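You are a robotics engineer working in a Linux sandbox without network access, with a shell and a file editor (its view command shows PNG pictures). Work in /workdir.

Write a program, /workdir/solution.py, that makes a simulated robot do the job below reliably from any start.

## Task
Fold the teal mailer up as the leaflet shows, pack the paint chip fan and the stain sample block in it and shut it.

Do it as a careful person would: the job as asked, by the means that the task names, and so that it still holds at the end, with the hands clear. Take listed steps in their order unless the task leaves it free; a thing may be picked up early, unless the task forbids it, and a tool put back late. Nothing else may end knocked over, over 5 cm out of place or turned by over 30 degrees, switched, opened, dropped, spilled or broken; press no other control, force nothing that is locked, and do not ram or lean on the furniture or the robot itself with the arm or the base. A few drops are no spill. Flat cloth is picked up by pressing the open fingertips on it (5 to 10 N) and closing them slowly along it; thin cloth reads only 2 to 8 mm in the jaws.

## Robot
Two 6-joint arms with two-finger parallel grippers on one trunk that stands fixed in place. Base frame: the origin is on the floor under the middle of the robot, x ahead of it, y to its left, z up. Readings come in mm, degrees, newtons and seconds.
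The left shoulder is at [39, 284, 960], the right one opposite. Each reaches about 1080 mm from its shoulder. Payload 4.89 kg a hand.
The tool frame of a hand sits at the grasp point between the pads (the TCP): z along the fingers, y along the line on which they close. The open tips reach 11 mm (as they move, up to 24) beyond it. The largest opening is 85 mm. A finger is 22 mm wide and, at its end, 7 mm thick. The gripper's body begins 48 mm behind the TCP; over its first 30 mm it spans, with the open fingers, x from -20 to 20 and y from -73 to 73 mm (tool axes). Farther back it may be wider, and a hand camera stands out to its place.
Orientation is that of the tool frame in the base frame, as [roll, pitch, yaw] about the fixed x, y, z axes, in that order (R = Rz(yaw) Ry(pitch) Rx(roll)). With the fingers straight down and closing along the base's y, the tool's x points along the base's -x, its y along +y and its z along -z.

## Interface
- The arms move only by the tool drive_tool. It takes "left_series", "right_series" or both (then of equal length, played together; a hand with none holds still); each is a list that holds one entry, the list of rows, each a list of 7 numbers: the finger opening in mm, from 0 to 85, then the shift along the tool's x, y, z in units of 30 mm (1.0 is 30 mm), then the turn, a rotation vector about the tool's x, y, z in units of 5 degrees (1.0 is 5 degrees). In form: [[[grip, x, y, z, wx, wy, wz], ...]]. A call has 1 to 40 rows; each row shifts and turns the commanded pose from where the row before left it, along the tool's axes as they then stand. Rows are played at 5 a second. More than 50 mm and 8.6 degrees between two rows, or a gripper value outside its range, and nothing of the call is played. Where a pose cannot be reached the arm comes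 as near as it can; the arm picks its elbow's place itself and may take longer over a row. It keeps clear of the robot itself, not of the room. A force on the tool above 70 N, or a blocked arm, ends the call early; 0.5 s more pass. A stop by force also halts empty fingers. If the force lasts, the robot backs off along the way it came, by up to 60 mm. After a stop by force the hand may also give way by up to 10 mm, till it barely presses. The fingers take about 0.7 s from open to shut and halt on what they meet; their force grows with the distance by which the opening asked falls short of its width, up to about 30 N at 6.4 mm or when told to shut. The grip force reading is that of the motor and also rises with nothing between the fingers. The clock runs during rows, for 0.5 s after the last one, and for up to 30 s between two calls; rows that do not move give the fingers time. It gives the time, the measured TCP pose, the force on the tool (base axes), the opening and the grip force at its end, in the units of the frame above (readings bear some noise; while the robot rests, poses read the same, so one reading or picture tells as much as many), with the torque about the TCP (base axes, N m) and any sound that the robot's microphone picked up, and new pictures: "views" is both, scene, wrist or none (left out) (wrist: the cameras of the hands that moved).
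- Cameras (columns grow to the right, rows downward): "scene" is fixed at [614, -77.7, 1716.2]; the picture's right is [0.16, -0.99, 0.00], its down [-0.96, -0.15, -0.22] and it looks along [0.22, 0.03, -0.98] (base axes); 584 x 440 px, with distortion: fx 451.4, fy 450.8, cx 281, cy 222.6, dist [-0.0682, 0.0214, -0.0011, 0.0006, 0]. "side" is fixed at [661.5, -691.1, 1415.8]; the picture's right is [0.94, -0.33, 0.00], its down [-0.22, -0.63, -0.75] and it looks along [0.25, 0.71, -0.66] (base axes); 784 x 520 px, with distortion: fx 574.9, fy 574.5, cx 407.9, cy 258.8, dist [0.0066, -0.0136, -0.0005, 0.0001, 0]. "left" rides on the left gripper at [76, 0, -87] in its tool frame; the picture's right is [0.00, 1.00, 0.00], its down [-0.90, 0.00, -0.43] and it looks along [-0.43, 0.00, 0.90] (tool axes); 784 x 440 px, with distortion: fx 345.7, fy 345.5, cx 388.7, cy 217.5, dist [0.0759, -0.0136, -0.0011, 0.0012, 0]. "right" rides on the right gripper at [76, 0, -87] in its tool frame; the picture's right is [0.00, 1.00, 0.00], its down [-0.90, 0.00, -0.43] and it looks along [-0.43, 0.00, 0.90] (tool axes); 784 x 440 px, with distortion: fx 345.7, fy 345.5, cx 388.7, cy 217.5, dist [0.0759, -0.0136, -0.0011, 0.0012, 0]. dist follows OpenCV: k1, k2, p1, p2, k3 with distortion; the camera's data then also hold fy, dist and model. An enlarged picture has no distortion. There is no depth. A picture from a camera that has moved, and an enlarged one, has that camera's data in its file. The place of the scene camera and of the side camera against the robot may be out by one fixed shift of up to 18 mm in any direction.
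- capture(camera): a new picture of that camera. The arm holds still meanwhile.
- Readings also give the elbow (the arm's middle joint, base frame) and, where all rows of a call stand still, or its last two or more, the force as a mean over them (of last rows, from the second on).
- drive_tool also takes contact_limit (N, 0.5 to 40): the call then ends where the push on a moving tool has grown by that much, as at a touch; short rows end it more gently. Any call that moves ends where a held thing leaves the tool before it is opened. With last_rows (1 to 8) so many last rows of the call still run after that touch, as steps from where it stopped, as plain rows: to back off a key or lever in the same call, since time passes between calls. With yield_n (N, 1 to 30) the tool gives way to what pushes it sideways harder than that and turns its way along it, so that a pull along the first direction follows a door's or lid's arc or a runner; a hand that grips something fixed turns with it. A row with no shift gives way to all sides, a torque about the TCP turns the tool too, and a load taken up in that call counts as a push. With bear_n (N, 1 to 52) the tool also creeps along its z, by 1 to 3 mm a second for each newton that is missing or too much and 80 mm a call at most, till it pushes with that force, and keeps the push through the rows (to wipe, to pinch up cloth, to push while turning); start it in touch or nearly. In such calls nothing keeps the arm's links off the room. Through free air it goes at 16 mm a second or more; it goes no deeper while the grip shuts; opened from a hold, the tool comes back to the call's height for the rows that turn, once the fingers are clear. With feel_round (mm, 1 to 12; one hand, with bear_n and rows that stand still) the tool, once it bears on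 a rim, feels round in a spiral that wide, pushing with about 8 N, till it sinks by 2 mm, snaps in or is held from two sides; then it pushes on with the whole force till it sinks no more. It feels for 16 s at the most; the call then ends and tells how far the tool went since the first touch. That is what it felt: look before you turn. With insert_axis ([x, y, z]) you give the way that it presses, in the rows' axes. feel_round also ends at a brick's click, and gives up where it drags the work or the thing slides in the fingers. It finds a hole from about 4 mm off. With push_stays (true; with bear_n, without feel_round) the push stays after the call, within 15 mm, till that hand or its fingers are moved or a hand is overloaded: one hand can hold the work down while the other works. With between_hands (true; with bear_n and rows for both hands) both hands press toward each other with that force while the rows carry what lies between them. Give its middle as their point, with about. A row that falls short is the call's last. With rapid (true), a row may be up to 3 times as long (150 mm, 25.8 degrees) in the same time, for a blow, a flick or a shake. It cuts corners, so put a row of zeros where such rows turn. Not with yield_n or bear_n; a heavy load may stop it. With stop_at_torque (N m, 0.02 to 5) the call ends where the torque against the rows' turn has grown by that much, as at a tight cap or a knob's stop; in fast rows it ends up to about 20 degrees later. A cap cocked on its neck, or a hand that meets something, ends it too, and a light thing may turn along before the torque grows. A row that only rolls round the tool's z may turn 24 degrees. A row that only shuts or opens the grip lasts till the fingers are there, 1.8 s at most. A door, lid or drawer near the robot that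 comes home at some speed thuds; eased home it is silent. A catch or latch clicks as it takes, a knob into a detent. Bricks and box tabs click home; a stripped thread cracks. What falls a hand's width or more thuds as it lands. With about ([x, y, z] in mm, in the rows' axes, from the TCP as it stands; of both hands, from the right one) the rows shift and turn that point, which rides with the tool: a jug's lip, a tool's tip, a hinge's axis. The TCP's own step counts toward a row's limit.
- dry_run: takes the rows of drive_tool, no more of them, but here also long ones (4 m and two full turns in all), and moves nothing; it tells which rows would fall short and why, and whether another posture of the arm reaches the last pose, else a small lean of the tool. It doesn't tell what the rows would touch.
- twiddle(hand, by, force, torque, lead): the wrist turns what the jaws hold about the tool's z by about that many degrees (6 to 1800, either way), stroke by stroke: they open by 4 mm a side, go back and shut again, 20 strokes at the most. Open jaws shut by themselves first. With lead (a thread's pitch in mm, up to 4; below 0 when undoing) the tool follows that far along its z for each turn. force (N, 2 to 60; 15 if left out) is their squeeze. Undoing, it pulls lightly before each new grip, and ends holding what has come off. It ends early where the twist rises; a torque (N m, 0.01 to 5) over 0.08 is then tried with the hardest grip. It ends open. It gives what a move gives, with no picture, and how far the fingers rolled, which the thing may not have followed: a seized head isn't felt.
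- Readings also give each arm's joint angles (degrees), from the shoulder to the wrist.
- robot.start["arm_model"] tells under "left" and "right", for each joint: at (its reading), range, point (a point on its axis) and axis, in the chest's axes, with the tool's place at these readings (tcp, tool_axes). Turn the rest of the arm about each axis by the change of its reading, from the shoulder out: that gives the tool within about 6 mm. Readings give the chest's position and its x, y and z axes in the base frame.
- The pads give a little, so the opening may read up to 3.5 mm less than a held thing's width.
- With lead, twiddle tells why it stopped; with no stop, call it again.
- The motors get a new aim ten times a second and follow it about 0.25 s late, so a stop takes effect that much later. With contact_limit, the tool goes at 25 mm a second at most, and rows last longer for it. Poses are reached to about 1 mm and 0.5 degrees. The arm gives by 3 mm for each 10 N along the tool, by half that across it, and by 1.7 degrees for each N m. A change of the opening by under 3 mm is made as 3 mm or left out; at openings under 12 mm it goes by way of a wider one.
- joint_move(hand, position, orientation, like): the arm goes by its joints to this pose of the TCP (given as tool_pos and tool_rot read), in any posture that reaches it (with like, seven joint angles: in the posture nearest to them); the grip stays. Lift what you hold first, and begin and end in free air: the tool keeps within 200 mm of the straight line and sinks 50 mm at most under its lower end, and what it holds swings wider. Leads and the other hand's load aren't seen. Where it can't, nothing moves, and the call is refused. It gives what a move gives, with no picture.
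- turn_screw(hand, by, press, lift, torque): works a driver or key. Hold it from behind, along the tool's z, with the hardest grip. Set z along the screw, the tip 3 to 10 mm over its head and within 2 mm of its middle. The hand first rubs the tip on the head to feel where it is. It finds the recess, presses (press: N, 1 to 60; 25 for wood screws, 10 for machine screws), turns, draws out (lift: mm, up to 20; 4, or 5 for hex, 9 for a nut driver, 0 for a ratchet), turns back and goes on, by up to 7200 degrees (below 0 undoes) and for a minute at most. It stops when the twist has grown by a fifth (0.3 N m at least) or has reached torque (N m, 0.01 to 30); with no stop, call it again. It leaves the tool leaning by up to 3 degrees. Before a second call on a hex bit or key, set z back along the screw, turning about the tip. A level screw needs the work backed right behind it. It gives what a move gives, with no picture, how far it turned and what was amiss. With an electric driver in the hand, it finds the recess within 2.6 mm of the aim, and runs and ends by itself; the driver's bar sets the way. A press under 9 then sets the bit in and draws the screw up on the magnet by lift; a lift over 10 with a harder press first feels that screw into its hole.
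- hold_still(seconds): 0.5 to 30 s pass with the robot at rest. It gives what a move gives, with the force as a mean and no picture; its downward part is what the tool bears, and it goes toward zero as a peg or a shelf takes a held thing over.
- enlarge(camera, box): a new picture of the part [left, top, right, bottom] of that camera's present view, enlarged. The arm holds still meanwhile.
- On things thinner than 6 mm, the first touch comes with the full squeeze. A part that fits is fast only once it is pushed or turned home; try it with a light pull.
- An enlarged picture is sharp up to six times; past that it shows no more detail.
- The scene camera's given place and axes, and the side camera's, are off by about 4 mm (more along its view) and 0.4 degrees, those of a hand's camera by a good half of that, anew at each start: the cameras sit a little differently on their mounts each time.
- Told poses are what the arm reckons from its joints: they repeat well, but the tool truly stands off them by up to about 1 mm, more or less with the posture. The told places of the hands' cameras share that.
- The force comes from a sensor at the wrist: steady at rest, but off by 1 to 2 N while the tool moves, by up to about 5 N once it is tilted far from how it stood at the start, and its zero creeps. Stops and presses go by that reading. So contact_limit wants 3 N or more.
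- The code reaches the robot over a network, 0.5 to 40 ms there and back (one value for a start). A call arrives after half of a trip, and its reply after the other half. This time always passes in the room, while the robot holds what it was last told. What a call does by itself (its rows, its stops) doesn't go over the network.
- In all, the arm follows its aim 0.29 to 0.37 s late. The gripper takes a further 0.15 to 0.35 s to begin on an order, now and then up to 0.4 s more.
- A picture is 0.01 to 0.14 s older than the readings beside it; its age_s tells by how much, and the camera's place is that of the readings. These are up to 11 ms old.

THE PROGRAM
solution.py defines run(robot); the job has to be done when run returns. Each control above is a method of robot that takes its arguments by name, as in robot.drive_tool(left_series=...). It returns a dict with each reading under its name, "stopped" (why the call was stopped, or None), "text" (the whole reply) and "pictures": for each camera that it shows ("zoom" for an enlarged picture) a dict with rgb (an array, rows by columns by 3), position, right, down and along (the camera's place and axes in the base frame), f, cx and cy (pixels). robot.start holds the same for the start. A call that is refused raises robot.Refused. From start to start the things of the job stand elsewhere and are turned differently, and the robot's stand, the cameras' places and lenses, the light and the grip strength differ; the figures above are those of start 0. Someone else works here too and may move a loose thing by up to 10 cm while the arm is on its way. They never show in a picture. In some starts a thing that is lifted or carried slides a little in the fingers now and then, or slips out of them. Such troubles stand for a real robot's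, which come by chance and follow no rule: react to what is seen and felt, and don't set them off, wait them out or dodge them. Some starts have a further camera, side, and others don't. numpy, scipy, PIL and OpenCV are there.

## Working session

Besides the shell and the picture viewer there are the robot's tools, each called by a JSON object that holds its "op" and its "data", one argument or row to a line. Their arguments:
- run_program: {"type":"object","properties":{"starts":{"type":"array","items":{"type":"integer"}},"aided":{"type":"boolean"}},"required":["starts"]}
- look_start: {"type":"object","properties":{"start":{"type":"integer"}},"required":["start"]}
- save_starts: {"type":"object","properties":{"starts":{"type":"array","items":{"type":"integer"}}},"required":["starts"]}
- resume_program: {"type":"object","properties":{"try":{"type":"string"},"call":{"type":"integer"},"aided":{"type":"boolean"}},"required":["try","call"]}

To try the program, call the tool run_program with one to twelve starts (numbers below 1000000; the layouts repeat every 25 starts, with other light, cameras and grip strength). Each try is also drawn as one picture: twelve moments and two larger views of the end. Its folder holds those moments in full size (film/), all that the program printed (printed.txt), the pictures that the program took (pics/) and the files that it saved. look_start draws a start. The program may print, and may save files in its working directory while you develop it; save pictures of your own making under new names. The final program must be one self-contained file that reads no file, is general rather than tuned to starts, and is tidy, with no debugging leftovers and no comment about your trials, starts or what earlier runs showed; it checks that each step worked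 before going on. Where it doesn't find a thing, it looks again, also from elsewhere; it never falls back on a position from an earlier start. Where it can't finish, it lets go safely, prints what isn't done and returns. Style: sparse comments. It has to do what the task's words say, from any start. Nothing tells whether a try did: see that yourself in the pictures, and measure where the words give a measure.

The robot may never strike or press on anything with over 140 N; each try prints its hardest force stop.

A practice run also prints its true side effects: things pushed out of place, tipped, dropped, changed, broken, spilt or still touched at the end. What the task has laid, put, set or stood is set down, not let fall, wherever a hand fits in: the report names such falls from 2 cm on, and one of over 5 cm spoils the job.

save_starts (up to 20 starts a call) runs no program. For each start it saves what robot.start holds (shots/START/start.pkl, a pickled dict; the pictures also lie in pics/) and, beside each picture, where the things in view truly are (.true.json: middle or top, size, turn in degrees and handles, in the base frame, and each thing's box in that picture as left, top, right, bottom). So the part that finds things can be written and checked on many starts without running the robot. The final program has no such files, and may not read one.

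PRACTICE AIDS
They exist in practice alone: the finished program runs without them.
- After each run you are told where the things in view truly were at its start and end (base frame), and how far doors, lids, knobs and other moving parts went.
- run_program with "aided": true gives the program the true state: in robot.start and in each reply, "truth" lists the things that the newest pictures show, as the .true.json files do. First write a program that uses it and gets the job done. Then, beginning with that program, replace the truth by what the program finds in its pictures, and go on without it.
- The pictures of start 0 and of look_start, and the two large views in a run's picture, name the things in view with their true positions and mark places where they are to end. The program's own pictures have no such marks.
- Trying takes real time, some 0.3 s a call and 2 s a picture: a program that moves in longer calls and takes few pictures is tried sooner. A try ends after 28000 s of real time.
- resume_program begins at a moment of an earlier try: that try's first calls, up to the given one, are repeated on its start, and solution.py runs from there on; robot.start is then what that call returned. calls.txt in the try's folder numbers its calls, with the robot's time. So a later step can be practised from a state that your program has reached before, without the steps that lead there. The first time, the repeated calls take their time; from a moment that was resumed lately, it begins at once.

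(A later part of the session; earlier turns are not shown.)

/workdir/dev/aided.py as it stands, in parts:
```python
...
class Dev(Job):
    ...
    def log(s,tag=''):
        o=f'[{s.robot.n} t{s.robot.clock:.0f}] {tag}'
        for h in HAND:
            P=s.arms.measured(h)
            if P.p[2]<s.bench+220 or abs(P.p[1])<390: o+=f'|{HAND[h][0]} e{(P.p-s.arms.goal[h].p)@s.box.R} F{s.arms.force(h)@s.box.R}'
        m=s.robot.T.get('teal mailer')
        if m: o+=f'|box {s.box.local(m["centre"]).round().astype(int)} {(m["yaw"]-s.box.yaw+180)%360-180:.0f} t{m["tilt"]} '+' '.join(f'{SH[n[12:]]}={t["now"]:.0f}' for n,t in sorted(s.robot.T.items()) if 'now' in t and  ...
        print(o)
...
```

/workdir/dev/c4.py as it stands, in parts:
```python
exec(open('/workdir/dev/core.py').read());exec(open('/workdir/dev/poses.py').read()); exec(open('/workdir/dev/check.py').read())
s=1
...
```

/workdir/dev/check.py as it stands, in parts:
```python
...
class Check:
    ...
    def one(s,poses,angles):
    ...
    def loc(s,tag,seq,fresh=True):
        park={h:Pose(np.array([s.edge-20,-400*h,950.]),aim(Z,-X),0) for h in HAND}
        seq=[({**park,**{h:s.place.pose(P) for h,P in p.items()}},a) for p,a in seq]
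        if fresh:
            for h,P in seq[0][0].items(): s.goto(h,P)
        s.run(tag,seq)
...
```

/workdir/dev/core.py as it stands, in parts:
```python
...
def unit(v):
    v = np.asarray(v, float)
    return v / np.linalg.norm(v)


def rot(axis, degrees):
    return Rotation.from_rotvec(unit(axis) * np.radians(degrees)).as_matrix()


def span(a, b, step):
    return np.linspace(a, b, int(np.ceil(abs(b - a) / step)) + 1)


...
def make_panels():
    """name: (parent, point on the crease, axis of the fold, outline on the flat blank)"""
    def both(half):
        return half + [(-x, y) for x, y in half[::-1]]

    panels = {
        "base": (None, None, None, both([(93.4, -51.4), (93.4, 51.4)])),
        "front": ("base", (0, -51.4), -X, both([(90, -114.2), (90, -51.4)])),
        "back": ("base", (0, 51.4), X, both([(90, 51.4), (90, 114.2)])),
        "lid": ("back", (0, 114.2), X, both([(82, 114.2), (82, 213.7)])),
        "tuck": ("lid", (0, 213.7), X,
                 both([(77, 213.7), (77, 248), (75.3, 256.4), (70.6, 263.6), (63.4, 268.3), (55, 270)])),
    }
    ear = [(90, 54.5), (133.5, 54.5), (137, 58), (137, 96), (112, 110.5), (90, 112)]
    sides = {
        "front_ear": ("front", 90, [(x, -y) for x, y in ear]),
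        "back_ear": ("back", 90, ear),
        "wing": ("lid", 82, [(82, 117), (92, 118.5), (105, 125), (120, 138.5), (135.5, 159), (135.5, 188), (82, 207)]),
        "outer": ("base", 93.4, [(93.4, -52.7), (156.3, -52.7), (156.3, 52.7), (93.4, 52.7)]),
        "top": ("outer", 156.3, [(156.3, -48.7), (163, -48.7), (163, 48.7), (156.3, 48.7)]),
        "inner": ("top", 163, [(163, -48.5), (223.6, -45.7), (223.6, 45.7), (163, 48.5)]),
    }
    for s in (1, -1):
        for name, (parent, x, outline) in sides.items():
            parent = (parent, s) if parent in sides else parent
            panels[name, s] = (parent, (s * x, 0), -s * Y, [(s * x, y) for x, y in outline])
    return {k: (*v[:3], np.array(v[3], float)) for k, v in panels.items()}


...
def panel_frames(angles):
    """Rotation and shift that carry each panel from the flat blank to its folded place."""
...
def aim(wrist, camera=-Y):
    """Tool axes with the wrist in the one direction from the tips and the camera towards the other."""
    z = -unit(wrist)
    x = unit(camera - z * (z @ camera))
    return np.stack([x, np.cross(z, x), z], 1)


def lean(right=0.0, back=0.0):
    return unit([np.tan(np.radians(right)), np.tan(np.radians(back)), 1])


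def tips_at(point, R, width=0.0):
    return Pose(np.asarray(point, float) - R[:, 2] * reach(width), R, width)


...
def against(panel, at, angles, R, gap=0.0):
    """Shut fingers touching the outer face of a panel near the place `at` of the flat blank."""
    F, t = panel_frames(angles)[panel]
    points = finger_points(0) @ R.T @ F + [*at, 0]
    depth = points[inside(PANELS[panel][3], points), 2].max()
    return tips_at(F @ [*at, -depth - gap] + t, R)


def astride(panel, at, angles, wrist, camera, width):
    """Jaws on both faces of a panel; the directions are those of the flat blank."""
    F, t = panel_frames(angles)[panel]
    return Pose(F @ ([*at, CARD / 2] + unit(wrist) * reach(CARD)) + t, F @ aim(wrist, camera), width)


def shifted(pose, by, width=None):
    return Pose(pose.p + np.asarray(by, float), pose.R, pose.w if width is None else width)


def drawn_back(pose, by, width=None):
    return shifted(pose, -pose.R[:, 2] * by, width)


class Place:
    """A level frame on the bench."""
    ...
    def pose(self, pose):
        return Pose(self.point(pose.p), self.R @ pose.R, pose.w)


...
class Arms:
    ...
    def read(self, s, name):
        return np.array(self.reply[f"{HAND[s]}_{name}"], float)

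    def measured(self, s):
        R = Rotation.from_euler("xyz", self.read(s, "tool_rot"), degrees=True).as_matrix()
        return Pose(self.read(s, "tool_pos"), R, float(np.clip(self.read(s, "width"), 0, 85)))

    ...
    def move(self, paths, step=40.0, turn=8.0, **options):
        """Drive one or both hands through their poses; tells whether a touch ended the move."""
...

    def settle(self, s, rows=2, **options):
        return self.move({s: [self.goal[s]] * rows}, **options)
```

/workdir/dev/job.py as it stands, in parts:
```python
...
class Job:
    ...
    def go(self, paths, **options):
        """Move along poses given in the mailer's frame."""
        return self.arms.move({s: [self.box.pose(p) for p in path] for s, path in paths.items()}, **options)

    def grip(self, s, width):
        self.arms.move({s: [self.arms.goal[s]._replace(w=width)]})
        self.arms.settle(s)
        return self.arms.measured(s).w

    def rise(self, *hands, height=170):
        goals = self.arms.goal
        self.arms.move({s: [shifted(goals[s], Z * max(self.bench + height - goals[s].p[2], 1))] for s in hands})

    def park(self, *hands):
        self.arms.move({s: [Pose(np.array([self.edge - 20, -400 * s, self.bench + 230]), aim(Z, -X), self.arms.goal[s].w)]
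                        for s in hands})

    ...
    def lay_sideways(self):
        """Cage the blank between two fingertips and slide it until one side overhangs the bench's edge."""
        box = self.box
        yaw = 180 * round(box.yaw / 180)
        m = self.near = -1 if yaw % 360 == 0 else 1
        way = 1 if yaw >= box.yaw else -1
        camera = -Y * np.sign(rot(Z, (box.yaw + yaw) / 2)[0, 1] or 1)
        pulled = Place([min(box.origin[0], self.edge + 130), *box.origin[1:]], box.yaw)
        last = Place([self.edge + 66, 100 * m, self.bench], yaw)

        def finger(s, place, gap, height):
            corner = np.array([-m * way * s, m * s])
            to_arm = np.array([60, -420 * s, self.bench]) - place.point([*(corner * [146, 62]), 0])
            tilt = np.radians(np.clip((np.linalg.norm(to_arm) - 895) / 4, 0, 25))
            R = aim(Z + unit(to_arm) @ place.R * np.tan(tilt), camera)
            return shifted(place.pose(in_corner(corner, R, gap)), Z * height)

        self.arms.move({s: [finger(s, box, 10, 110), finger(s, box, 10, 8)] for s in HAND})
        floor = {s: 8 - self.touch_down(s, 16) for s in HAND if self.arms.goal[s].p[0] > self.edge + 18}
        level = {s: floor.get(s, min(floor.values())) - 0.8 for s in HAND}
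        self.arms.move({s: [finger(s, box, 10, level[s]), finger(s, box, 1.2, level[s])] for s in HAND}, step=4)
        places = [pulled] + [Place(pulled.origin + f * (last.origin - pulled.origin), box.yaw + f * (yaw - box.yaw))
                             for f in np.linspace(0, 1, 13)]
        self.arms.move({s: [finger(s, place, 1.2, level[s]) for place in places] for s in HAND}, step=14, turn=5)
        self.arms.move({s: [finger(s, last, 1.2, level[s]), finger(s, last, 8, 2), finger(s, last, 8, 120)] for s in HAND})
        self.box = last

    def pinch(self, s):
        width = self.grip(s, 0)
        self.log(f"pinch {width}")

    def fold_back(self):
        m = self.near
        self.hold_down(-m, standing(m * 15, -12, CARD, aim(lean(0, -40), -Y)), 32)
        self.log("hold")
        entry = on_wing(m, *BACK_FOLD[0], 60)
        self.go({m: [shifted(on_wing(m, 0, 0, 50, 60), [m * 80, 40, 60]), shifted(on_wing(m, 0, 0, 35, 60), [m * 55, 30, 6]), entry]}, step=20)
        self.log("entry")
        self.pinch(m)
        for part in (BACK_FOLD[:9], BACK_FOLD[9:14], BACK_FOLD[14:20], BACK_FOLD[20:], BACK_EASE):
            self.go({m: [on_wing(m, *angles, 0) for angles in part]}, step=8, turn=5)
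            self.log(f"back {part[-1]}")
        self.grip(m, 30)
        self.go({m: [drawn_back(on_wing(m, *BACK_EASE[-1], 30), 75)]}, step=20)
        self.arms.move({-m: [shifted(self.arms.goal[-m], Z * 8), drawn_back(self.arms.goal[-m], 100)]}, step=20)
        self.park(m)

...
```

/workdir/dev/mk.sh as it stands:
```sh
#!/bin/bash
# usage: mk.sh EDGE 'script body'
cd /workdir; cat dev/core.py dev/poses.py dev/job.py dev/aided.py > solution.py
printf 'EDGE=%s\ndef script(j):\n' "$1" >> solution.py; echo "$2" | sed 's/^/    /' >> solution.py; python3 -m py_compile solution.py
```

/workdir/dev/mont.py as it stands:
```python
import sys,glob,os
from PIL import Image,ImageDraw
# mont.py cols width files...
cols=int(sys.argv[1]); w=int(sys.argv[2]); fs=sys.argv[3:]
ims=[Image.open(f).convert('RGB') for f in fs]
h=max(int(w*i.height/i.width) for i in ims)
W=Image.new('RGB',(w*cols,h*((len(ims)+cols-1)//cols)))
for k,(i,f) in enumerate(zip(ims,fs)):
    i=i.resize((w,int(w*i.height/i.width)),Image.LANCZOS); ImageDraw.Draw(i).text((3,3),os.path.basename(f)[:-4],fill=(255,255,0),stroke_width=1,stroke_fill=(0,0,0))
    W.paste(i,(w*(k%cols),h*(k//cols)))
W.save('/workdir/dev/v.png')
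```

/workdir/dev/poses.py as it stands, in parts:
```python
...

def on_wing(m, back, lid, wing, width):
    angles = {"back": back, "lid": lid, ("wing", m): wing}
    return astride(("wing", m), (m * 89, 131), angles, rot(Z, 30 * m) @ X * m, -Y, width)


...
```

{"op": "run_program", "data": {
  "starts": [23],
  "aided": true
}}

```text
start 23: the program ran to its end; ended at 90 s after 42 calls; force stops 0; side effects: wj mailer on the floor; picture: runs/014_start23/film.png
truly, at the start (base frame, mm): teal mailer middle [791.0, -69.0, 723.0], turned -9.0 degrees; paint chip fan middle [885.0, 329.0, 731.0], turned -126.0 degrees; teal mailer inside top [792.0, -65.0, 725.0], turned -9.0 degrees; stain sample block middle [832.0, -322.0, 731.0], turned -10.0 degrees; teal mailer left front ear middle [667.0, -131.0, 723.0], turned to -0.0 degrees (shut 90.0, open 0.0); teal mailer front wall middle [778.0, -151.0, 723.0], turned to 0.0 degrees (shut 90.0, open 0.0); teal mailer left inner wall middle [600.0, -38.0, 723.0], turned to -0.0 degrees (shut 90.0, open 0.0); teal mailer left wall top middle [633.0, -43.0, 723.0], turned to -0.0 degrees (shut 90.0, open 0.0); teal mailer left outer wall middle [668.0, -49.0, 723.0], turned to -0.0 degrees (shut 90.0, open 0.0); teal mailer right front ear middle [889.0, -168.0, 723.0], turned to -0.0 degrees (shut 90.0, open 0.0)
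truly, at the end (base frame, mm): teal mailer middle [849.0, -139.0, 2.0], turned 89.0 degrees; paint chip fan middle [885.0, 329.0, 731.0], turned -126.0 degrees; teal mailer inside top [845.0, -139.0, 3.0], turned 89.0 degrees; stain sample block middle [832.0, -322.0, 731.0], turned -10.0 degrees
truly, parts that move: teal mailer left front ear turns from 90 (shut) to 0 (open) degrees: -0 at the start, -0 to 85.7 on the way, 85.7 at the end; teal mailer front wall turns from 90 (shut) to 0 (open) degrees: 0 at the start, 0 to 8.6 on the way, 0 at the end; teal mailer left inner wall turns from 90 (shut) to 0 (open) degrees: -0 at the start, -0 to 0.2 on the way, 0.2 at the end; teal mailer left wall top turns from 90 (shut) to 0 (open) degrees: -0 at the start, -0 to 0.3 on the way, 0.3 at the end; teal mailer left outer wall turns from 90 (shut) to 0 (open) degrees: -0 at the start, -1.2 to 0.3 on the way, 0.3 at the end; teal mailer right front ear turns from 90 (shut) to 0 (open) degrees: -0 at the start, -0 to 1.5 on the way, 1.5 at the end; teal mailer left back ear turns from 90 (shut) to 0 (open) degrees: 0 at the start, -31.2 to 0 on the way, -14.9 at the end; teal mailer right wall top turns from 90 (shut) to 0 (open) degrees: -0 at the start, -0 to -0 on the way, 0 at the end
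  0.3 0.2]|box [1 0 1] 0 t0 
[14 t30] entry|r e[ 0.  -0.1  0. ] F[-3.9  4.2 31.3]|l e[-1.1  0.6  0.1] F[ 0.2 -1.6 -1.2]|box [ 1 -1  1] 0 t0 
[16 t33] pinch 2.8|r e[ 0.  -0.3  0. ] F[-4.3  3.7 32. ]|l e[-0.2  0.8  0.5] F[ 2.4  0.4 -0.2]|box [ 1 -1  1] 0 t0 lW=24
[17 t37] back (np.float64(54.608695652173914), np.float64(0.0), np.float64(0.0))|r e[ 0.  -0.6 -0.1] F[-4.6  2.9 32.2]|l e[-0.8  1.8 -0.3] F[ 2.4  1.2 -2.4]|box [ 0 -1  1] 0 t0 B=52 L=3
[18 t39] back (np.float64(88.73913043478261), np.float64(-15.406544150605109), np.float64(0.0))|r e[ 0.1 -0.8 -0.1] F[-4.3  2.4 31.4]|l e[-0.7  2.1  1.6] F[-0.4  3.8  1.9]|box [ 0 -1  1] 0 t0 B=85 L=-11
[19 t42] back (np.float64(129.69565217391303), np.float64(-37.36261766024204), np.float64(0.0))|r e[ 0.1 -1.1 -0.1] F[-4.3  1.5 31.9]|l e[-0.7  0.9  4.5] F[ 2.3 -1.4  9.1]|box [ 0 -1  1] 0 t0 B=126 L=-32
[20 t45] back (np.float64(157.0), np.float64(-52.0), np.float64(0.0))|r e[ 0.1 -1.1 -0.2] F[-4.   1.6 31.2]|l e[-0.5  0.7  9.6] F[ 3.   0.2 20.5]|box [ 0 -2  1] 0 t0 B=149 lBE=-31 L=-43 rBE=-31
[21 t49] back (np.float64(90.0), np.float64(-25.0), 0)|r e[ 0.  -1.1 -0.2] F[-4.5  1.1 32. ]|l e[-1.2  0.1  1.5] F[-0.9 -1.5  2.4]|box [ 0 -2  1] 0 t0 B=88 lBE=-15 L=-23
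[26 t58] rest|r e[ -0.9   0.9 -13.6] F[-2.2  0.8 -1.8]|box [ 0 -4  1] 0 t0 B=71 lBE=-15 lW=7 L=-19 rBE=-15
[29 t65] entry|r e[ -2.1  -0.4 -12.5] F[-2.1 -0.7  0.1]|box [0 0 1] -1 t0 B=71 lBE=-15 lW=7 L=-19 rBE=-15
[31 t68] pinch 2.8|r e[ -2.5  -0.5 -12.1] F[-3.  -1.1  1.3]|box [-14   2  28] 0 t26 B=69 lBE=-15 lFE=64 lW=7 L=-19 rBE=-15
[32 t71] front (np.float64(40.95652173913044), np.float64(17.52173913043478))|r e[ -2.2  -0.2 -12.1] F[-2.3 -2.2  1.8]|box [-69  46  16] 58 t67 B=67 F=9 lBE=-15 lFE=85 lW=7 L=-19 rBE=-15
[33 t74] front (np.float64(88.73913043478261), np.float64(2.252173913043478))|r e[ -1.2   0.  -10.8] F[-0.4 -2.8  6.6]|box [-79  77  -4] 80 t86 B=65 lBE=-15 lFE=81 lW=7 L=-19 rBE=-15
[34 t77] front (np.float64(129.69565217391303), np.float64(-16.67124332570556))|r e[ -1.6  -0.  -13.2] F[ 0.2 -1.7  1.7]|box [ -45  -14 -112] 70 t109 B=56 lBE=-15 lFE=56 lW=7 L=-19 rBE=-11
[35 t80] front (np.float64(157.0), np.float64(-32.0))|r e[ -1.7  -0.1 -13.8] F[ 0.6 -1.9  1.5]|box [ -54  -56 -124] 67 t106 B=58 lBE=-15 lFE=44 lW=7 L=-19 rBE=-11
[36 t84] front (np.float64(90.0), np.float64(0.0))|r e[ -2.    0.7 -12.5] F[-0.5 -1.5  0.9]|box [-63  37 -74] 86 t102 B=58 lBE=-15 lFE=86 lW=7 L=-19 rBE=-11
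  SOUND ['heard: thud']
[40 t90] rest|box [ 162  -38 -720] 88 t0
```

```bash
cd /workdir; head -5 runs/014_start23/printed.txt; cat runs/014_start23/calls.txt | cut -c1-150 | head -50; python3 dev/mont.py 2 700 runs/014_start23/a.png runs/014_start23/film/0{5,6,7}*
```

```text
[9 t19] caged|r e[ 0.1 -0.7 -0.8] F[ 0.2 -0.3 -0.4]|l e[-0.7  0.4  0. ] F[ 0.2 -0.4 -0.7]|box [1 1 2] 0 t0 
[13 t26] hold|r e[0. 0. 0.] F[-4.4  3.2 26.5]|l e[-1.2  0.3  0.2] F[0.  0.3 0.2]|box [1 0 1] 0 t0 
[14 t30] entry|r e[ 0.  -0.1  0. ] F[-3.9  4.2 31.3]|l e[-1.1  0.6  0.1] F[ 0.2 -1.6 -1.2]|box [ 1 -1  1] 0 t0 
[16 t33] pinch 2.8|r e[ 0.  -0.3  0. ] F[-4.3  3.7 32. ]|l e[-0.2  0.8  0.5] F[ 2.4  0.4 -0.2]|box [ 1 -1  1] 0 t0 lW=24
[17 t37] back (np.float64(54.608695652173914), np.float64(0.0), np.float64(0.0))|r e[ 0.  -0.6 -0.1] F[-4.6  2.9 32.2]|l e[-0.8  1.8 -0.3] F[ 2.4  1.2 -2.4]|box [ 0 -1  1] 0 t0 B=52 L=3
1 1.5 s drive_tool
2 6.3 s drive_tool
3 7.3 s drive_tool
4 9.0 s drive_tool
5 10.1 s drive_tool
6 11.8 s drive_tool
7 13.4 s drive_tool
8 17.2 s drive_tool
9 18.9 s drive_tool
10 21.1 s drive_tool
11 22.1 s drive_tool
12 24.1 s drive_tool
13 26.3 s drive_tool
14 30.1 s drive_tool
15 31.7 s drive_tool
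16 32.7 s drive_tool
17 36.8 s drive_tool
18 39.4 s drive_tool
19 42.4 s drive_tool
20 44.6 s drive_tool
21 48.9 s drive_tool
22 51.0 s drive_tool
23 52.0 s drive_tool
24 53.4 s drive_tool
25 55.2 s drive_tool
26 58.3 s drive_tool
27 58.3 s capture
28 58.3 s enlarge
29 64.7 s drive_tool
30 66.6 s drive_tool
31 67.6 s drive_tool
32 70.8 s drive_tool
33 74.2 s drive_tool
34 77.3 s drive_tool
35 79.5 s drive_tool
36 83.7 s drive_tool
37 85.2 s drive_tool
38 86.2 s drive_tool
39 87.6 s drive_tool
40 90.0 s drive_tool
41 90.0 s capture
42 90.0 s enlarge
```

View /workdir/runs/014_start23/film.png

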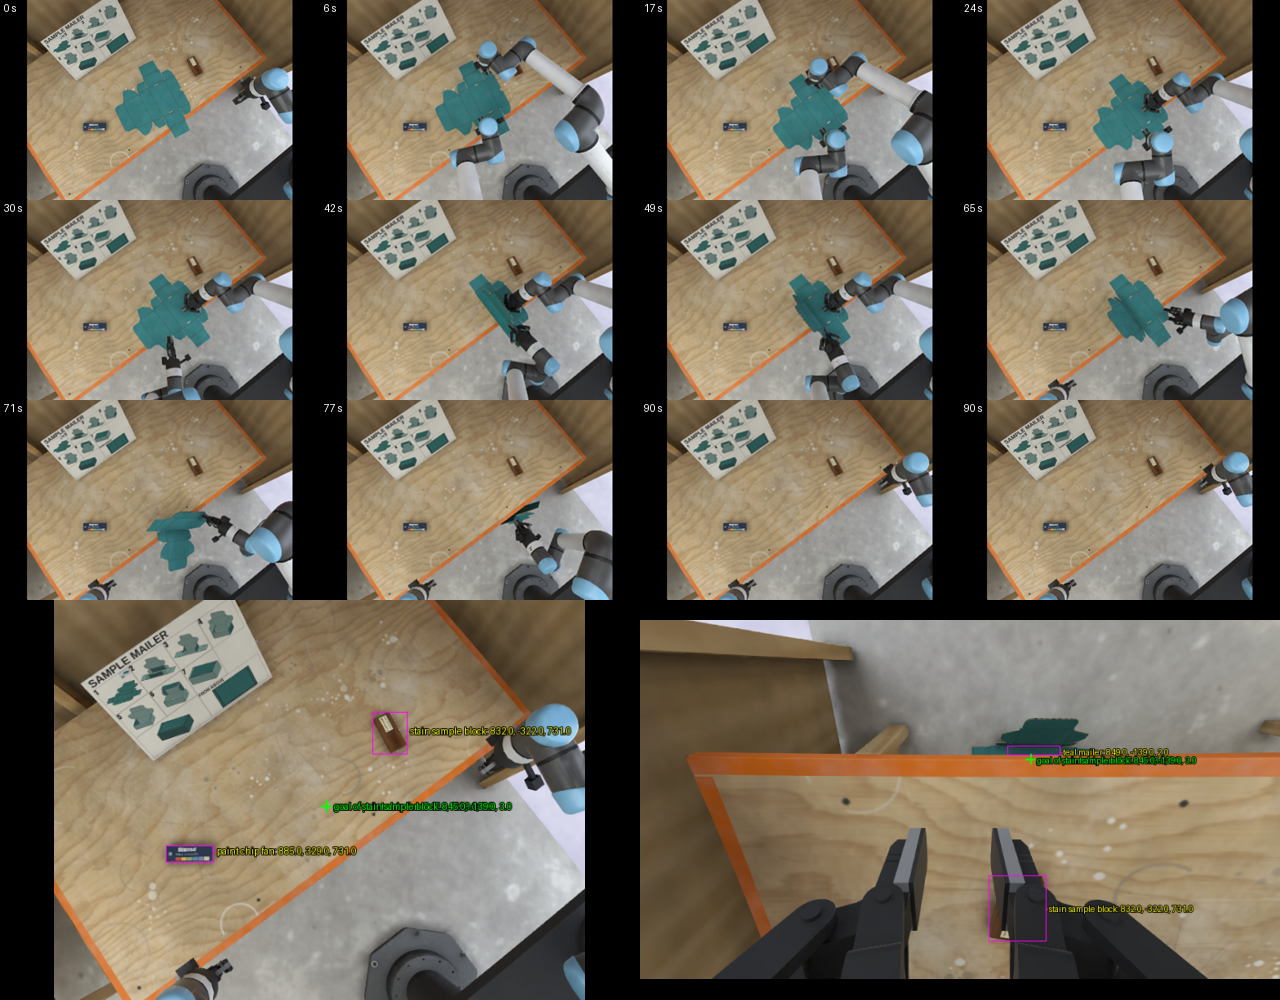

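```bash
cd /workdir
python3 - <<'E'
s=open('dev/core.py').read()
s=s.replace('''    def settle(self''','''    def sync(self, *hands):
        """In free air the commanded pose is the measured one."""
        for s in hands:
            self.goal[s] = self.measured(s)._replace(w=self.goal[s].w)

    def settle(self''')
open('dev/core.py','w').write(s)
s=open('dev/poses.py').read()
s=s[:s.index('def on_wing')]+'''def on_ear(wall, m, fold, width, bend=None):
    """Jaws on the ear of a long wall, the hand raised clear of the bench at both ends of the fold."""
    ear, out = (wall + "_ear", m), 1 if wall == "back" else -1
    bend = np.interp(fold, [0, 60, 100, 150], [32, 8, 0, -30]) if bend is None else bend
    return astride(ear, (m * 99, out * 92), {wall: fold, ear: bend}, rot(Z, 28 * m * out) @ X * m, -out * Y, width)
'''
open('dev/poses.py','w').write(s)
s=open('dev/job.py').read()
s=s[:s.index('    def fold_back')]+'''    def fold_wall(self, wall, s, slide_back):
        m, out = self.near, 1 if wall == "back" else -1
        self.go({s: [shifted(on_ear(wall, m, 0, 70, 55), [m * 80, out * 40, 90]),
                     shifted(on_ear(wall, m, 0, 70, 42), [m * 50, out * 25, 10])]})
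        self.arms.sync(s)
        self.go({s: [shifted(on_ear(wall, m, 0, 70), 3 * Z)]}, step=12)
        self.log("entry")
        self.pinch(s)
        inward = -m * 26 * X
        self.go({s: [shifted(on_ear(wall, m, 0, 0), 12 * Z), shifted(on_ear(wall, m, 0, 0), 12 * Z + inward)]}, step=8)
        self.log("in")
        def at(fold, slid=1.0):
            return shifted(on_ear(wall, m, fold, 0), slid * inward + Z * np.interp(fold, [0, 25, 130, 150], [12, 1, 1, -1]))
        for a, b in ((0, 30), (30, 90), (90, 130), (130, 140), (140, 147), (147, 154)):
            self.go({s: [at(f) for f in span(a, b, 7)]}, step=8, turn=5)
            self.log(f"{wall} {b}")
        slid = 0 if slide_back else 1
        self.go({s: [at(140), at(132), shifted(at(132, slid), 2 * Z)] + [shifted(at(f, slid), 2 * Z) for f in span(132, 86, 8)]}, step=8, turn=5)
        self.log("eased")
        self.grip(s, 30)
        self.go({s: [drawn_back(shifted(at(86, slid), 2 * Z, 30), 70)]}, step=20)
        self.park(s)
'''
s=s.replace("[self.edge + 66, 100 * m, self.bench]","[self.edge + 76, 0, self.bench]")
s=s.replace('''                        for s in hands})

    def touch_down''','''                        for s in hands})
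        self.arms.sync(*hands)

    def touch_down''')
open('dev/job.py','w').write(s)
E
cat > dev/c3.py <<'E'
exec(open('/workdir/dev/core.py').read());exec(open('/workdir/dev/poses.py').read()); exec(open('/workdir/dev/check.py').read())
for edge,m in((570,-1),(670,1)):
    box=Place([edge+76,0,722],0 if m<0 else 180); C=Check(box,edge); A={}
    for wall,s,out in(('back',m,1),('front',-m,-1)):
        C.place=box
        C.loc('enter',[({s:P},A) for P in(shifted(on_ear(wall, m, 0, 70, 55), [m * 80, out * 40, 90]),shifted(on_ear(wall, m, 0, 70, 42), [m * 50, out * 25, 10]),shifted(on_ear(wall, m, 0, 70), 3 * Z))])
        C.place=Place([edge+102,0,722],box.yaw)
        C.loc(wall,[({s:on_ear(wall,m,a,3)},{**A,wall:a,(wall+'_ear',m):np.interp(a, [0, 60, 100, 150], [32, 8, 0, -30])}) for a in span(20,152,6)])
        A={'back':82,('back_ear',m):-15}
E
python3 dev/c3.py 2>&1 | cut -c1-400
dev/mk.sh 620 'j.rise(1,-1); j.lay_sideways(); j.log("caged"); j.look(); j.fold_wall("back",j.near,True); j.log("rest"); j.look(); j.fold_wall("front",-j.near,False); j.log("rest"); j.snap("b")'
```

```text
enter[3]: 
back[23]: L tip/back 3@18, L tip/back_ear- 0@22
enter[3]: 
front[23]: R tip/front 3@18, R tip/front_ear- 0@22
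enter[3]: 
back[23]: R tip/back 3@18, R tip/back_ear+ 0@22
enter[3]: 
front[23]: L tip/front 3@5, L tip/front_ear+ 0@22
```

{"op": "run_program", "data": {
  "starts": [23],
  "aided": true
}}

```text
start 23: the program ran to its end; ended at 92 s after 43 calls; force stops 0; side effects: none; picture: runs/015_start23/film.png
truly, at the start (base frame, mm): teal mailer middle [791.0, -69.0, 723.0], turned -9.0 degrees; paint chip fan middle [885.0, 329.0, 731.0], turned -126.0 degrees; teal mailer inside top [792.0, -65.0, 725.0], turned -9.0 degrees; stain sample block middle [832.0, -322.0, 731.0], turned -10.0 degrees; teal mailer left front ear middle [667.0, -131.0, 723.0], turned to -0.0 degrees (shut 90.0, open 0.0); teal mailer front wall middle [778.0, -151.0, 723.0], turned to 0.0 degrees (shut 90.0, open 0.0); teal mailer left inner wall middle [600.0, -38.0, 723.0], turned to -0.0 degrees (shut 90.0, open 0.0); teal mailer left wall top middle [633.0, -43.0, 723.0], turned to -0.0 degrees (shut 90.0, open 0.0); teal mailer left outer wall middle [668.0, -49.0, 723.0], turned to -0.0 degrees (shut 90.0, open 0.0); teal mailer right front ear middle [889.0, -168.0, 723.0], turned to -0.0 degrees (shut 90.0, open 0.0)
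truly, at the end (base frame, mm): teal mailer middle [753.0, 19.0, 723.0], turned 8.0 degrees; paint chip fan middle [885.0, 329.0, 731.0], turned -126.0 degrees; teal mailer inside top [752.0, 23.0, 725.0], turned 8.0 degrees; stain sample block middle [832.0, -322.0, 731.0], turned -10.0 degrees; teal mailer tuck flap middle [738.0, 124.0, 906.0], turned to -0.6 degrees (shut 90.0, open 0.0); teal mailer left lid wing middle [637.0, 87.0, 832.0], turned to 0.0 degrees (shut 90.0, open 0.0); teal mailer lid middle [742.0, 102.0, 832.0], turned to -1.0 degrees (shut 90.0, open 0.0); teal mailer left back ear middle [633.0, 65.0, 752.0], turned to -5.9 degrees (shut 90.0, open 0.0); teal mailer right lid wing middle [846.0, 115.0, 832.0], turned to 0.6 degrees (shut 90.0, open 0.0); teal mailer left front ear middle [649.0, -52.0, 753.0], turned to -2.8 degrees (shut 90.0, open 0.0); teal mailer back wall middle [745.0, 79.0, 754.0], turned to 74.0 degrees (shut 90.0, open 0.0); teal mailer front wall middle [760.0, -36.0, 754.0], turned to 81.9 degrees (shut 90.0, open 0.0); teal mailer right back ear middle [855.0, 97.0, 751.0], turned to -10.7 degrees (shut 90.0, open 0.0)
truly, parts that move: teal mailer left front ear turns from 90 (shut) to 0 (open) degrees: -0 at the start, -28 to 30.6 on the way, -2.8 at the end; teal mailer front wall turns from 90 (shut) to 0 (open) degrees: 0 at the start, -0.2 to 148.9 on the way, 81.9 at the end; teal mailer left inner wall turns from 90 (shut) to 0 (open) degrees: -0 at the start, -0 to -0 on the way, 0 at the end; teal mailer left wall top turns from 90 (shut) to 0 (open) degrees: -0 at the start, -0 to -0 on the way, 0 at the end; teal mailer left outer wall turns from 90 (shut) to 0 (open) degrees: -0 at the start, -0.6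 to 1.5 on the way, 0.6 at the end; teal mailer right front ear turns from 90 (shut) to 0 (open) degrees: -0 at the start, -25.8 to 1.1 on the way, -10.1 at the end; teal mailer left back ear turns from 90 (shut) to 0 (open) degrees: 0 at the start, -28 to 30.6 on the way, -5.9 at the end; teal mailer right wall top turns from 90 (shut) to 0 (open) degrees: -0 at the start, -0 to 0.9 on the way, 0.7 at the end
 e[-0.6  0.  -0.3] F[ 0.6 -0.5 -0.7]|box [ 1 -1  2] 0 t0 
[11 t23] entry|r e[ 0.2 -0.3 -0.1] F[ 0.   1.  -0.3]|l e[-0.6 -0.7  0. ] F[ 0.  -1.2 -0.3]|box [0 0 2] 0 t0 
[13 t26] pinch 3.2|r e[ 0.1 -0.2 -0.1] F[ 0.1  0.7 -0.2]|l e[ 0.7 -0.1  2.9] F[ 2.9 -2.5  5. ]|box [11 -2  2] 0 t0 lBE=31
[14 t28] in|r e[ 0.2 -0.2 -0.1] F[ 0.   0.8 -0.1]|l e[-0.2 -0.1 -0.2] F[-0.5 -1.3 -0.7]|box [36 -2  4] 0 t1 lBE=30
[15 t31] back 30|r e[ 0.1 -0.1 -0.1] F[-0.3  0.6 -0.5]|l e[-0.1 -0.5  2.4] F[-0.2 -0.2  5. ]|box [39  1  2] 1 t0 B=29 lBE=18
[16 t35] back 90|r e[ 0.1 -0.1 -0.1] F[ 0.3  0.8 -0.5]|l e[-0.  -0.3  1.3] F[ 0.1 -2.4  3.2]|box [39  2  2] 1 t1 B=89
[17 t39] back 130|r e[ 0.1 -0.7  0.1] F[ 0.3 -1.3  0. ]|l e[-0.   0.8  2.8] F[-0.7  1.4  8.6]|box [39  2  4] 1 t1 B=130 lBE=-18 L=-11 T=-3
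[18 t40] back 140|r e[-0.1 -0.3 -0.1] F[ 0.3  0.5 -0.2]|l e[-0.   0.3  4.3] F[-1.2 -0.2 12.6]|box [37 -1  2] 0 t0 B=140 lBE=-22 rBE=-5
[19 t42] back 147|r e[-0.1 -0.4  0. ] F[ 0.1  0.3 -0.3]|l e[0.2 0.8 6.4] F[-0.2  1.6 15.7]|box [37 -1  2] 0 t0 B=146 lBE=-26 rBE=-16
[20 t43] back 154|r e[-0.3 -0.3  0.1] F[ 0.3  0.4 -0.3]|l e[0.1 1.4 9.3] F[-1.4  5.4 22.8]|box [37 -2  3] 0 t1 B=149 lBE=-28 rBE=-27
[21 t48] eased|r e[ 0.2 -0.3 -0.1] F[0.2 0.5 0.1]|l e[-0.4 -0.4 -0.5] F[ 0.2 -2.4 -0.5]|box [20 14  5] 9 t2 B=86 lBE=-6
[25 t55] rest|r e[ 0.5  0.1 -0.5] F[-0.5  0.6  0.1]|box [19 14  2] 9 t0 B=80 rBE=-11
[27 t62] entry|r e[-0.7  0.2 -0.4] F[-2.4 -0.8 -0.3]|box [0 0 2] -0 t0 B=80 lBE=-6
[29 t65] pinch 14.8|r e[-13.8   0.5  -6.2] F[-40.7  -2.3 -14.3]|box [0 0 2] -0 t0 B=78 lBE=-6 lFE=12
[30 t66] in|r e[ 0.1  0.1 -0.3] F[-2.6 -0.7 -0.9]|box [36 -1  4] -1 t1 B=77 lBE=-6 lFE=31
[31 t69] front 30|r e[-0.9  0.1  1.2] F[-3.3 -1.8  4.7]|box [37 -3  1] -1 t0 B=77 F=29 lBE=-6 lFE=18
[32 t74] front 90|r e[-0.3 -0.1  0. ] F[-0.5 -2.   2.8]|box [37 -1  4] -1 t1 B=77 F=89 lBE=-6
[33 t77] front 130|r e[-0.2 -0.2  1.1] F[-0.  -2.5  6.7]|box [34  9  2] 3 t0 B=76 F=130 lBE=-6 lFE=-16 rBE=-11
[34 t79] front 140|r e[-0.5 -0.3  3.3] F[ 0.  -2.9  8.2]|box [34  9  1] 3 t0 B=76 F=140 lBE=-6 lFE=-22 rBE=-11 rFE=-4
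[35 t80] front 147|r e[-0.3 -0.9  5.3] F[-1.5 -6.4 14.7]|box [34  9  1] 3 t0 B=76 F=146 lBE=-6 lFE=-26 rBE=-11 rFE=-15
[36 t81] front 154|r e[-0.  -1.6  8.1] F[-2.1 -8.9 19.9]|box [34  9  2] 2 t0 B=76 F=149 lBE=-6 lFE=-28 rBE=-11 rFE=-26
[37 t86] eased|r e[-0.3 -0.3  0.2] F[-1.1 -1.6  1.2]|box [38 -1 10] -1 t4 B=76 F=85 lBE=-6 lFE=2 rFE=-10
[41 t92] rest|box [37  0  1] -1 t0 B=74 F=82 lBE=-6 lFE=-3 rBE=-11
```

```bash
cd /workdir; cat runs/015_start23/printed.txt | head -14
```

```text
[9 t19] caged|r e[ 0.1 -0.6 -0.5] F[ 0.1 -0.2 -0.5]|l e[-0.6  0.  -0.3] F[ 0.6 -0.5 -0.7]|box [ 1 -1  2] 0 t0 
[11 t23] entry|r e[ 0.2 -0.3 -0.1] F[ 0.   1.  -0.3]|l e[-0.6 -0.7  0. ] F[ 0.  -1.2 -0.3]|box [0 0 2] 0 t0 
[13 t26] pinch 3.2|r e[ 0.1 -0.2 -0.1] F[ 0.1  0.7 -0.2]|l e[ 0.7 -0.1  2.9] F[ 2.9 -2.5  5. ]|box [11 -2  2] 0 t0 lBE=31
[14 t28] in|r e[ 0.2 -0.2 -0.1] F[ 0.   0.8 -0.1]|l e[-0.2 -0.1 -0.2] F[-0.5 -1.3 -0.7]|box [36 -2  4] 0 t1 lBE=30
[15 t31] back 30|r e[ 0.1 -0.1 -0.1] F[-0.3  0.6 -0.5]|l e[-0.1 -0.5  2.4] F[-0.2 -0.2  5. ]|box [39  1  2] 1 t0 B=29 lBE=18
[16 t35] back 90|r e[ 0.1 -0.1 -0.1] F[ 0.3  0.8 -0.5]|l e[-0.  -0.3  1.3] F[ 0.1 -2.4  3.2]|box [39  2  2] 1 t1 B=89
[17 t39] back 130|r e[ 0.1 -0.7  0.1] F[ 0.3 -1.3  0. ]|l e[-0.   0.8  2.8] F[-0.7  1.4  8.6]|box [39  2  4] 1 t1 B=130 lBE=-18 L=-11 T=-3
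[18 t40] back 140|r e[-0.1 -0.3 -0.1] F[ 0.3  0.5 -0.2]|l e[-0.   0.3  4.3] F[-1.2 -0.2 12.6]|box [37 -1  2] 0 t0 B=140 lBE=-22 rBE=-5
[19 t42] back 147|r e[-0.1 -0.4  0. ] F[ 0.1  0.3 -0.3]|l e[0.2 0.8 6.4] F[-0.2  1.6 15.7]|box [37 -1  2] 0 t0 B=146 lBE=-26 rBE=-16
[20 t43] back 154|r e[-0.3 -0.3  0.1] F[ 0.3  0.4 -0.3]|l e[0.1 1.4 9.3] F[-1.4  5.4 22.8]|box [37 -2  3] 0 t1 B=149 lBE=-28 rBE=-27
[21 t48] eased|r e[ 0.2 -0.3 -0.1] F[0.2 0.5 0.1]|l e[-0.4 -0.4 -0.5] F[ 0.2 -2.4 -0.5]|box [20 14  5] 9 t2 B=86 lBE=-6
[25 t55] rest|r e[ 0.5  0.1 -0.5] F[-0.5  0.6  0.1]|box [19 14  2] 9 t0 B=80 rBE=-11
[27 t62] entry|r e[-0.7  0.2 -0.4] F[-2.4 -0.8 -0.3]|box [0 0 2] -0 t0 B=80 lBE=-6
[29 t65] pinch 14.8|r e[-13.8   0.5  -6.2] F[-40.7  -2.3 -14.3]|box [0 0 2] -0 t0 B=78 lBE=-6 lFE=12
```

```bash
cd /workdir
cat >> dev/poses.py <<'E'


def on_front(x, fold, camera, width):
    return astride("front", (x, -84), {"front": fold}, -Y, camera, width)


def on_back_end(s, fold, width):
    return astride("back", (s * 76, 77), {"back": fold}, rot(Z, 35 * s) @ X * s, s * X + Y, width)


def at_ear(wall, s, fold, bend, gap=0.0):
    out = 1 if wall == "back" else -1
    back = np.interp(bend, [0, 30, 80], [6, 0, -12]) if out > 0 else np.interp(bend, [0, 90], [-12, -4])
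    R = aim(lean(s * (52 if out > 0 else 38), back))
    return against((wall + "_ear", s), (s * 121, out * 68), {wall: fold, (wall + "_ear", s): bend}, R, gap)


def side_angles(s, total):
    return {("outer", s): min(total, 90), ("top", s): np.clip(total - 90, 0, 90), ("inner", s): max(total - 180, 0)}


def under_side(s, total, gap=0.0):
    """A shut finger on the outside of the side wall, from below the overhang to over the top."""
    tilt = np.radians(np.interp(total, [0, 45, 90, 180, 210], [72, 66, 50, 25, 15]))
    heading = rot(Z, -s * np.interp(total, [15, 70], [62, 0])) @ X * s
    R = aim(Z * np.cos(tilt) + heading * np.sin(tilt), -Y - Z * np.interp(total, [15, 70], [1, 0]))
    return against(("inner", s), (s * 205, np.interp(total, [15, 70], [-34, -14])), side_angles(s, total), R, gap)


def round_side(s, total, slack=0.0):
    """Jaws round the rolled side wall: one finger backs the outer wall, the other turns the inner one down."""
    F, t = panel_frames(side_angles(s, total))["inner", s]
    inner = F @ [s * 196, -12, 0] + t
    outer = np.array([s * 94.8, -12, 31])
    across = unit(outer - inner)
    return tips_at((inner + outer) / 2, aim(np.cross(across, Y) * s), np.linalg.norm(outer - inner) + slack)
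E
cat > dev/c3.py <<'E'
exec(open('/workdir/dev/core.py').read());exec(open('/workdir/dev/poses.py').read()); exec(open('/workdir/dev/check.py').read())
for edge,s in((570,1),(670,-1)):
    box=Place([edge+10,0,722],-90); C=Check(box,edge); A={'front':84,'back':90}
    H=on_back_end(-s,90,3)
    C.loc('hold',[({-s:drawn_back(on_back_end(-s,78,30),d),s:on_front(s*30,84,-X*s,3)},{**A,'back':78}) for d in(80,40,0)])
    for wall in('front','back'):
        C.loc(wall,[({-s:H,s:at_ear(wall,s,90,e)},{**A,wall:90,(wall+'_ear',s):e}) for e in span(-25,140,8)])
        A[wall+'_ear',s]=80
    A['front_ear',s]=A['back_ear',s]=90
    C.loc('lift',[({-s:H,s:under_side(s,t)},{**A,**side_angles(s,t)}) for t in span(-8,205,6)])
    C.loc('roll',[({-s:H,s:round_side(s,t)},{**A,**side_angles(s,t)}) for t in span(170,270,10)])
E
python3 dev/c3.py 2>&1 | cut -c1-400
```

```text
hold[3]: R tip/front 0@0, L cam/wing- 3@2
front[22]: R tip/front_ear+ -0@1, L tip/back 0@0, L tip/back_ear- 0@0, L knuckle/back_ear- 1@0, L knuckle/wing- 4@0, L cam/wing- 3@0
back[22]: R tip/back_ear+ -0@1, L tip/back 0@0, L tip/back_ear- 0@0, L knuckle/back_ear- 1@0, L knuckle/wing- 4@0, L cam/wing- 3@0
lift[37]: R j4 -8@0, R tip/inner+ -1@0, L tip/back 0@0, L tip/back_ear- 0@0, L knuckle/back_ear- 1@0, L knuckle/wing- 4@0, L cam/wing- 3@0
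roll[11]: R tip/inner+ -1@10, R tip/front_ear+ 2@10, R tip/outer+ 0@10, L tip/back 0@0, L tip/back_ear- 0@0, L knuckle/back_ear- 1@0, L knuckle/wing- 4@0, L cam/wing- 3@0, R tip/top+ -1@10
hold[3]: L tip/front 0@0, R cam/wing+ 3@2
front[22]: R tip/back 0@0, R tip/back_ear+ 0@0, R knuckle/back_ear+ 1@0, R knuckle/wing+ 4@0, R cam/wing+ 3@0, L tip/front_ear- -0@1
back[22]: R tip/back 0@0, R tip/back_ear+ 0@0, R knuckle/back_ear+ 1@0, R knuckle/wing+ 4@0, R cam/wing+ 3@0, L tip/back_ear- -0@1
lift[37]: R tip/back 0@0, R tip/back_ear+ 0@0, R knuckle/back_ear+ 1@0, R knuckle/wing+ 4@0, R cam/wing+ 3@0, L tip/inner- -1@0
roll[11]: R tip/back 0@0, R tip/back_ear+ 0@0, R knuckle/back_ear+ 1@0, R knuckle/wing+ 4@0, R cam/wing+ 3@0, L tip/front_ear- 2@10, L tip/outer- 0@10, L tip/inner- -1@10, L tip/top- -1@10
```

```bash
cd /workdir; sed -i 's/rot(Z, 35 \* s) @ X \* s, s \* X + Y/rot(Z, 30 * s) @ X * s, Y/; s/\[72, 66, 50, 25, 15\]/[63, 63, 50, 25, 15]/' dev/poses.py
cat >> dev/job.py <<'E'

    def take_front(self, s, x, fold):
        camera = X * np.sign(x)
        self.go({s: [shifted(on_front(x, fold, camera, 45), Z * 150), drawn_back(on_front(x, fold, camera, 45), 45)]})
        self.arms.sync(s)
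        self.go({s: [on_front(x, fold, camera, 45)]}, step=15)
        self.pinch(s)

    def carry(self, s, pose, target):
        start = self.box
        turn = (target.yaw - start.yaw + 180) % 360 - 180
        places = [Place(start.origin + f * (target.origin - start.origin), start.yaw + f * turn) for f in np.linspace(0, 1, 13)]
        self.arms.move({s: [place.pose(pose) for place in places]}, step=15, turn=6)
        self.box = target

    def take_back(self, s, fold):
        entry = on_back_end(s, fold, 45)
        self.go({s: [shifted(drawn_back(entry, 90), Z * 60), drawn_back(entry, 75)]})
        self.arms.sync(s)
        self.go({s: [entry]}, step=15)
        self.pinch(s)
        self.go({s: [on_back_end(s, 90, 0)]}, step=5, turn=4)

    def fold_ear(self, wall, s, fold):
        start = at_ear(wall, s, fold, -25, 6)
        self.go({s: [shifted(drawn_back(start, 60), Z * 40), drawn_back(start, 30)]})
        self.arms.sync(s)
        for a, b in ((-25, 30), (30, 90), (90, 140)):
            self.go({s: [at_ear(wall, s, np.interp(e, [0, 20], [fold, 90]), e) for e in span(a, b, 10)]}, step=7)
            self.log(f"{wall} ear {b}")
        last = at_ear(wall, s, 90, 110)
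        self.go({s: [last, shifted(drawn_back(at_ear(wall, s, 90, 70), 60), Z * 30)]}, step=12)
        self.log("rest")

    def raise_side(self, s):
        start = under_side(s, -6, 3)
        self.go({s: [shifted(drawn_back(start, 70), Z * 70), drawn_back(start, 50)]})
        self.arms.sync(s)
        for a, b in ((-6, 30), (30, 60), (60, 90), (90, 130), (130, 180), (180, 210)):
            self.go({s: [under_side(s, t) for t in span(a, b, 6)]}, step=9, turn=5)
            self.log(f"side {b}")
E
dev/mk.sh 620 'j.take_front(1,-30,82); j.log("front")
j.carry(1,on_front(-30,84,-X,0),Place([j.edge+10,0,j.bench],-90)); j.log("carried"); j.look()
j.take_back(-1,75); j.log("held"); j.grip(1,30); j.rise(1); j.log("free"); j.look(); j.snap("a")
j.fold_ear("front",1,82); j.fold_ear("back",1,90); j.snap("b")
j.raise_side(1); j.snap("c")'
```

```text
(no output)
```

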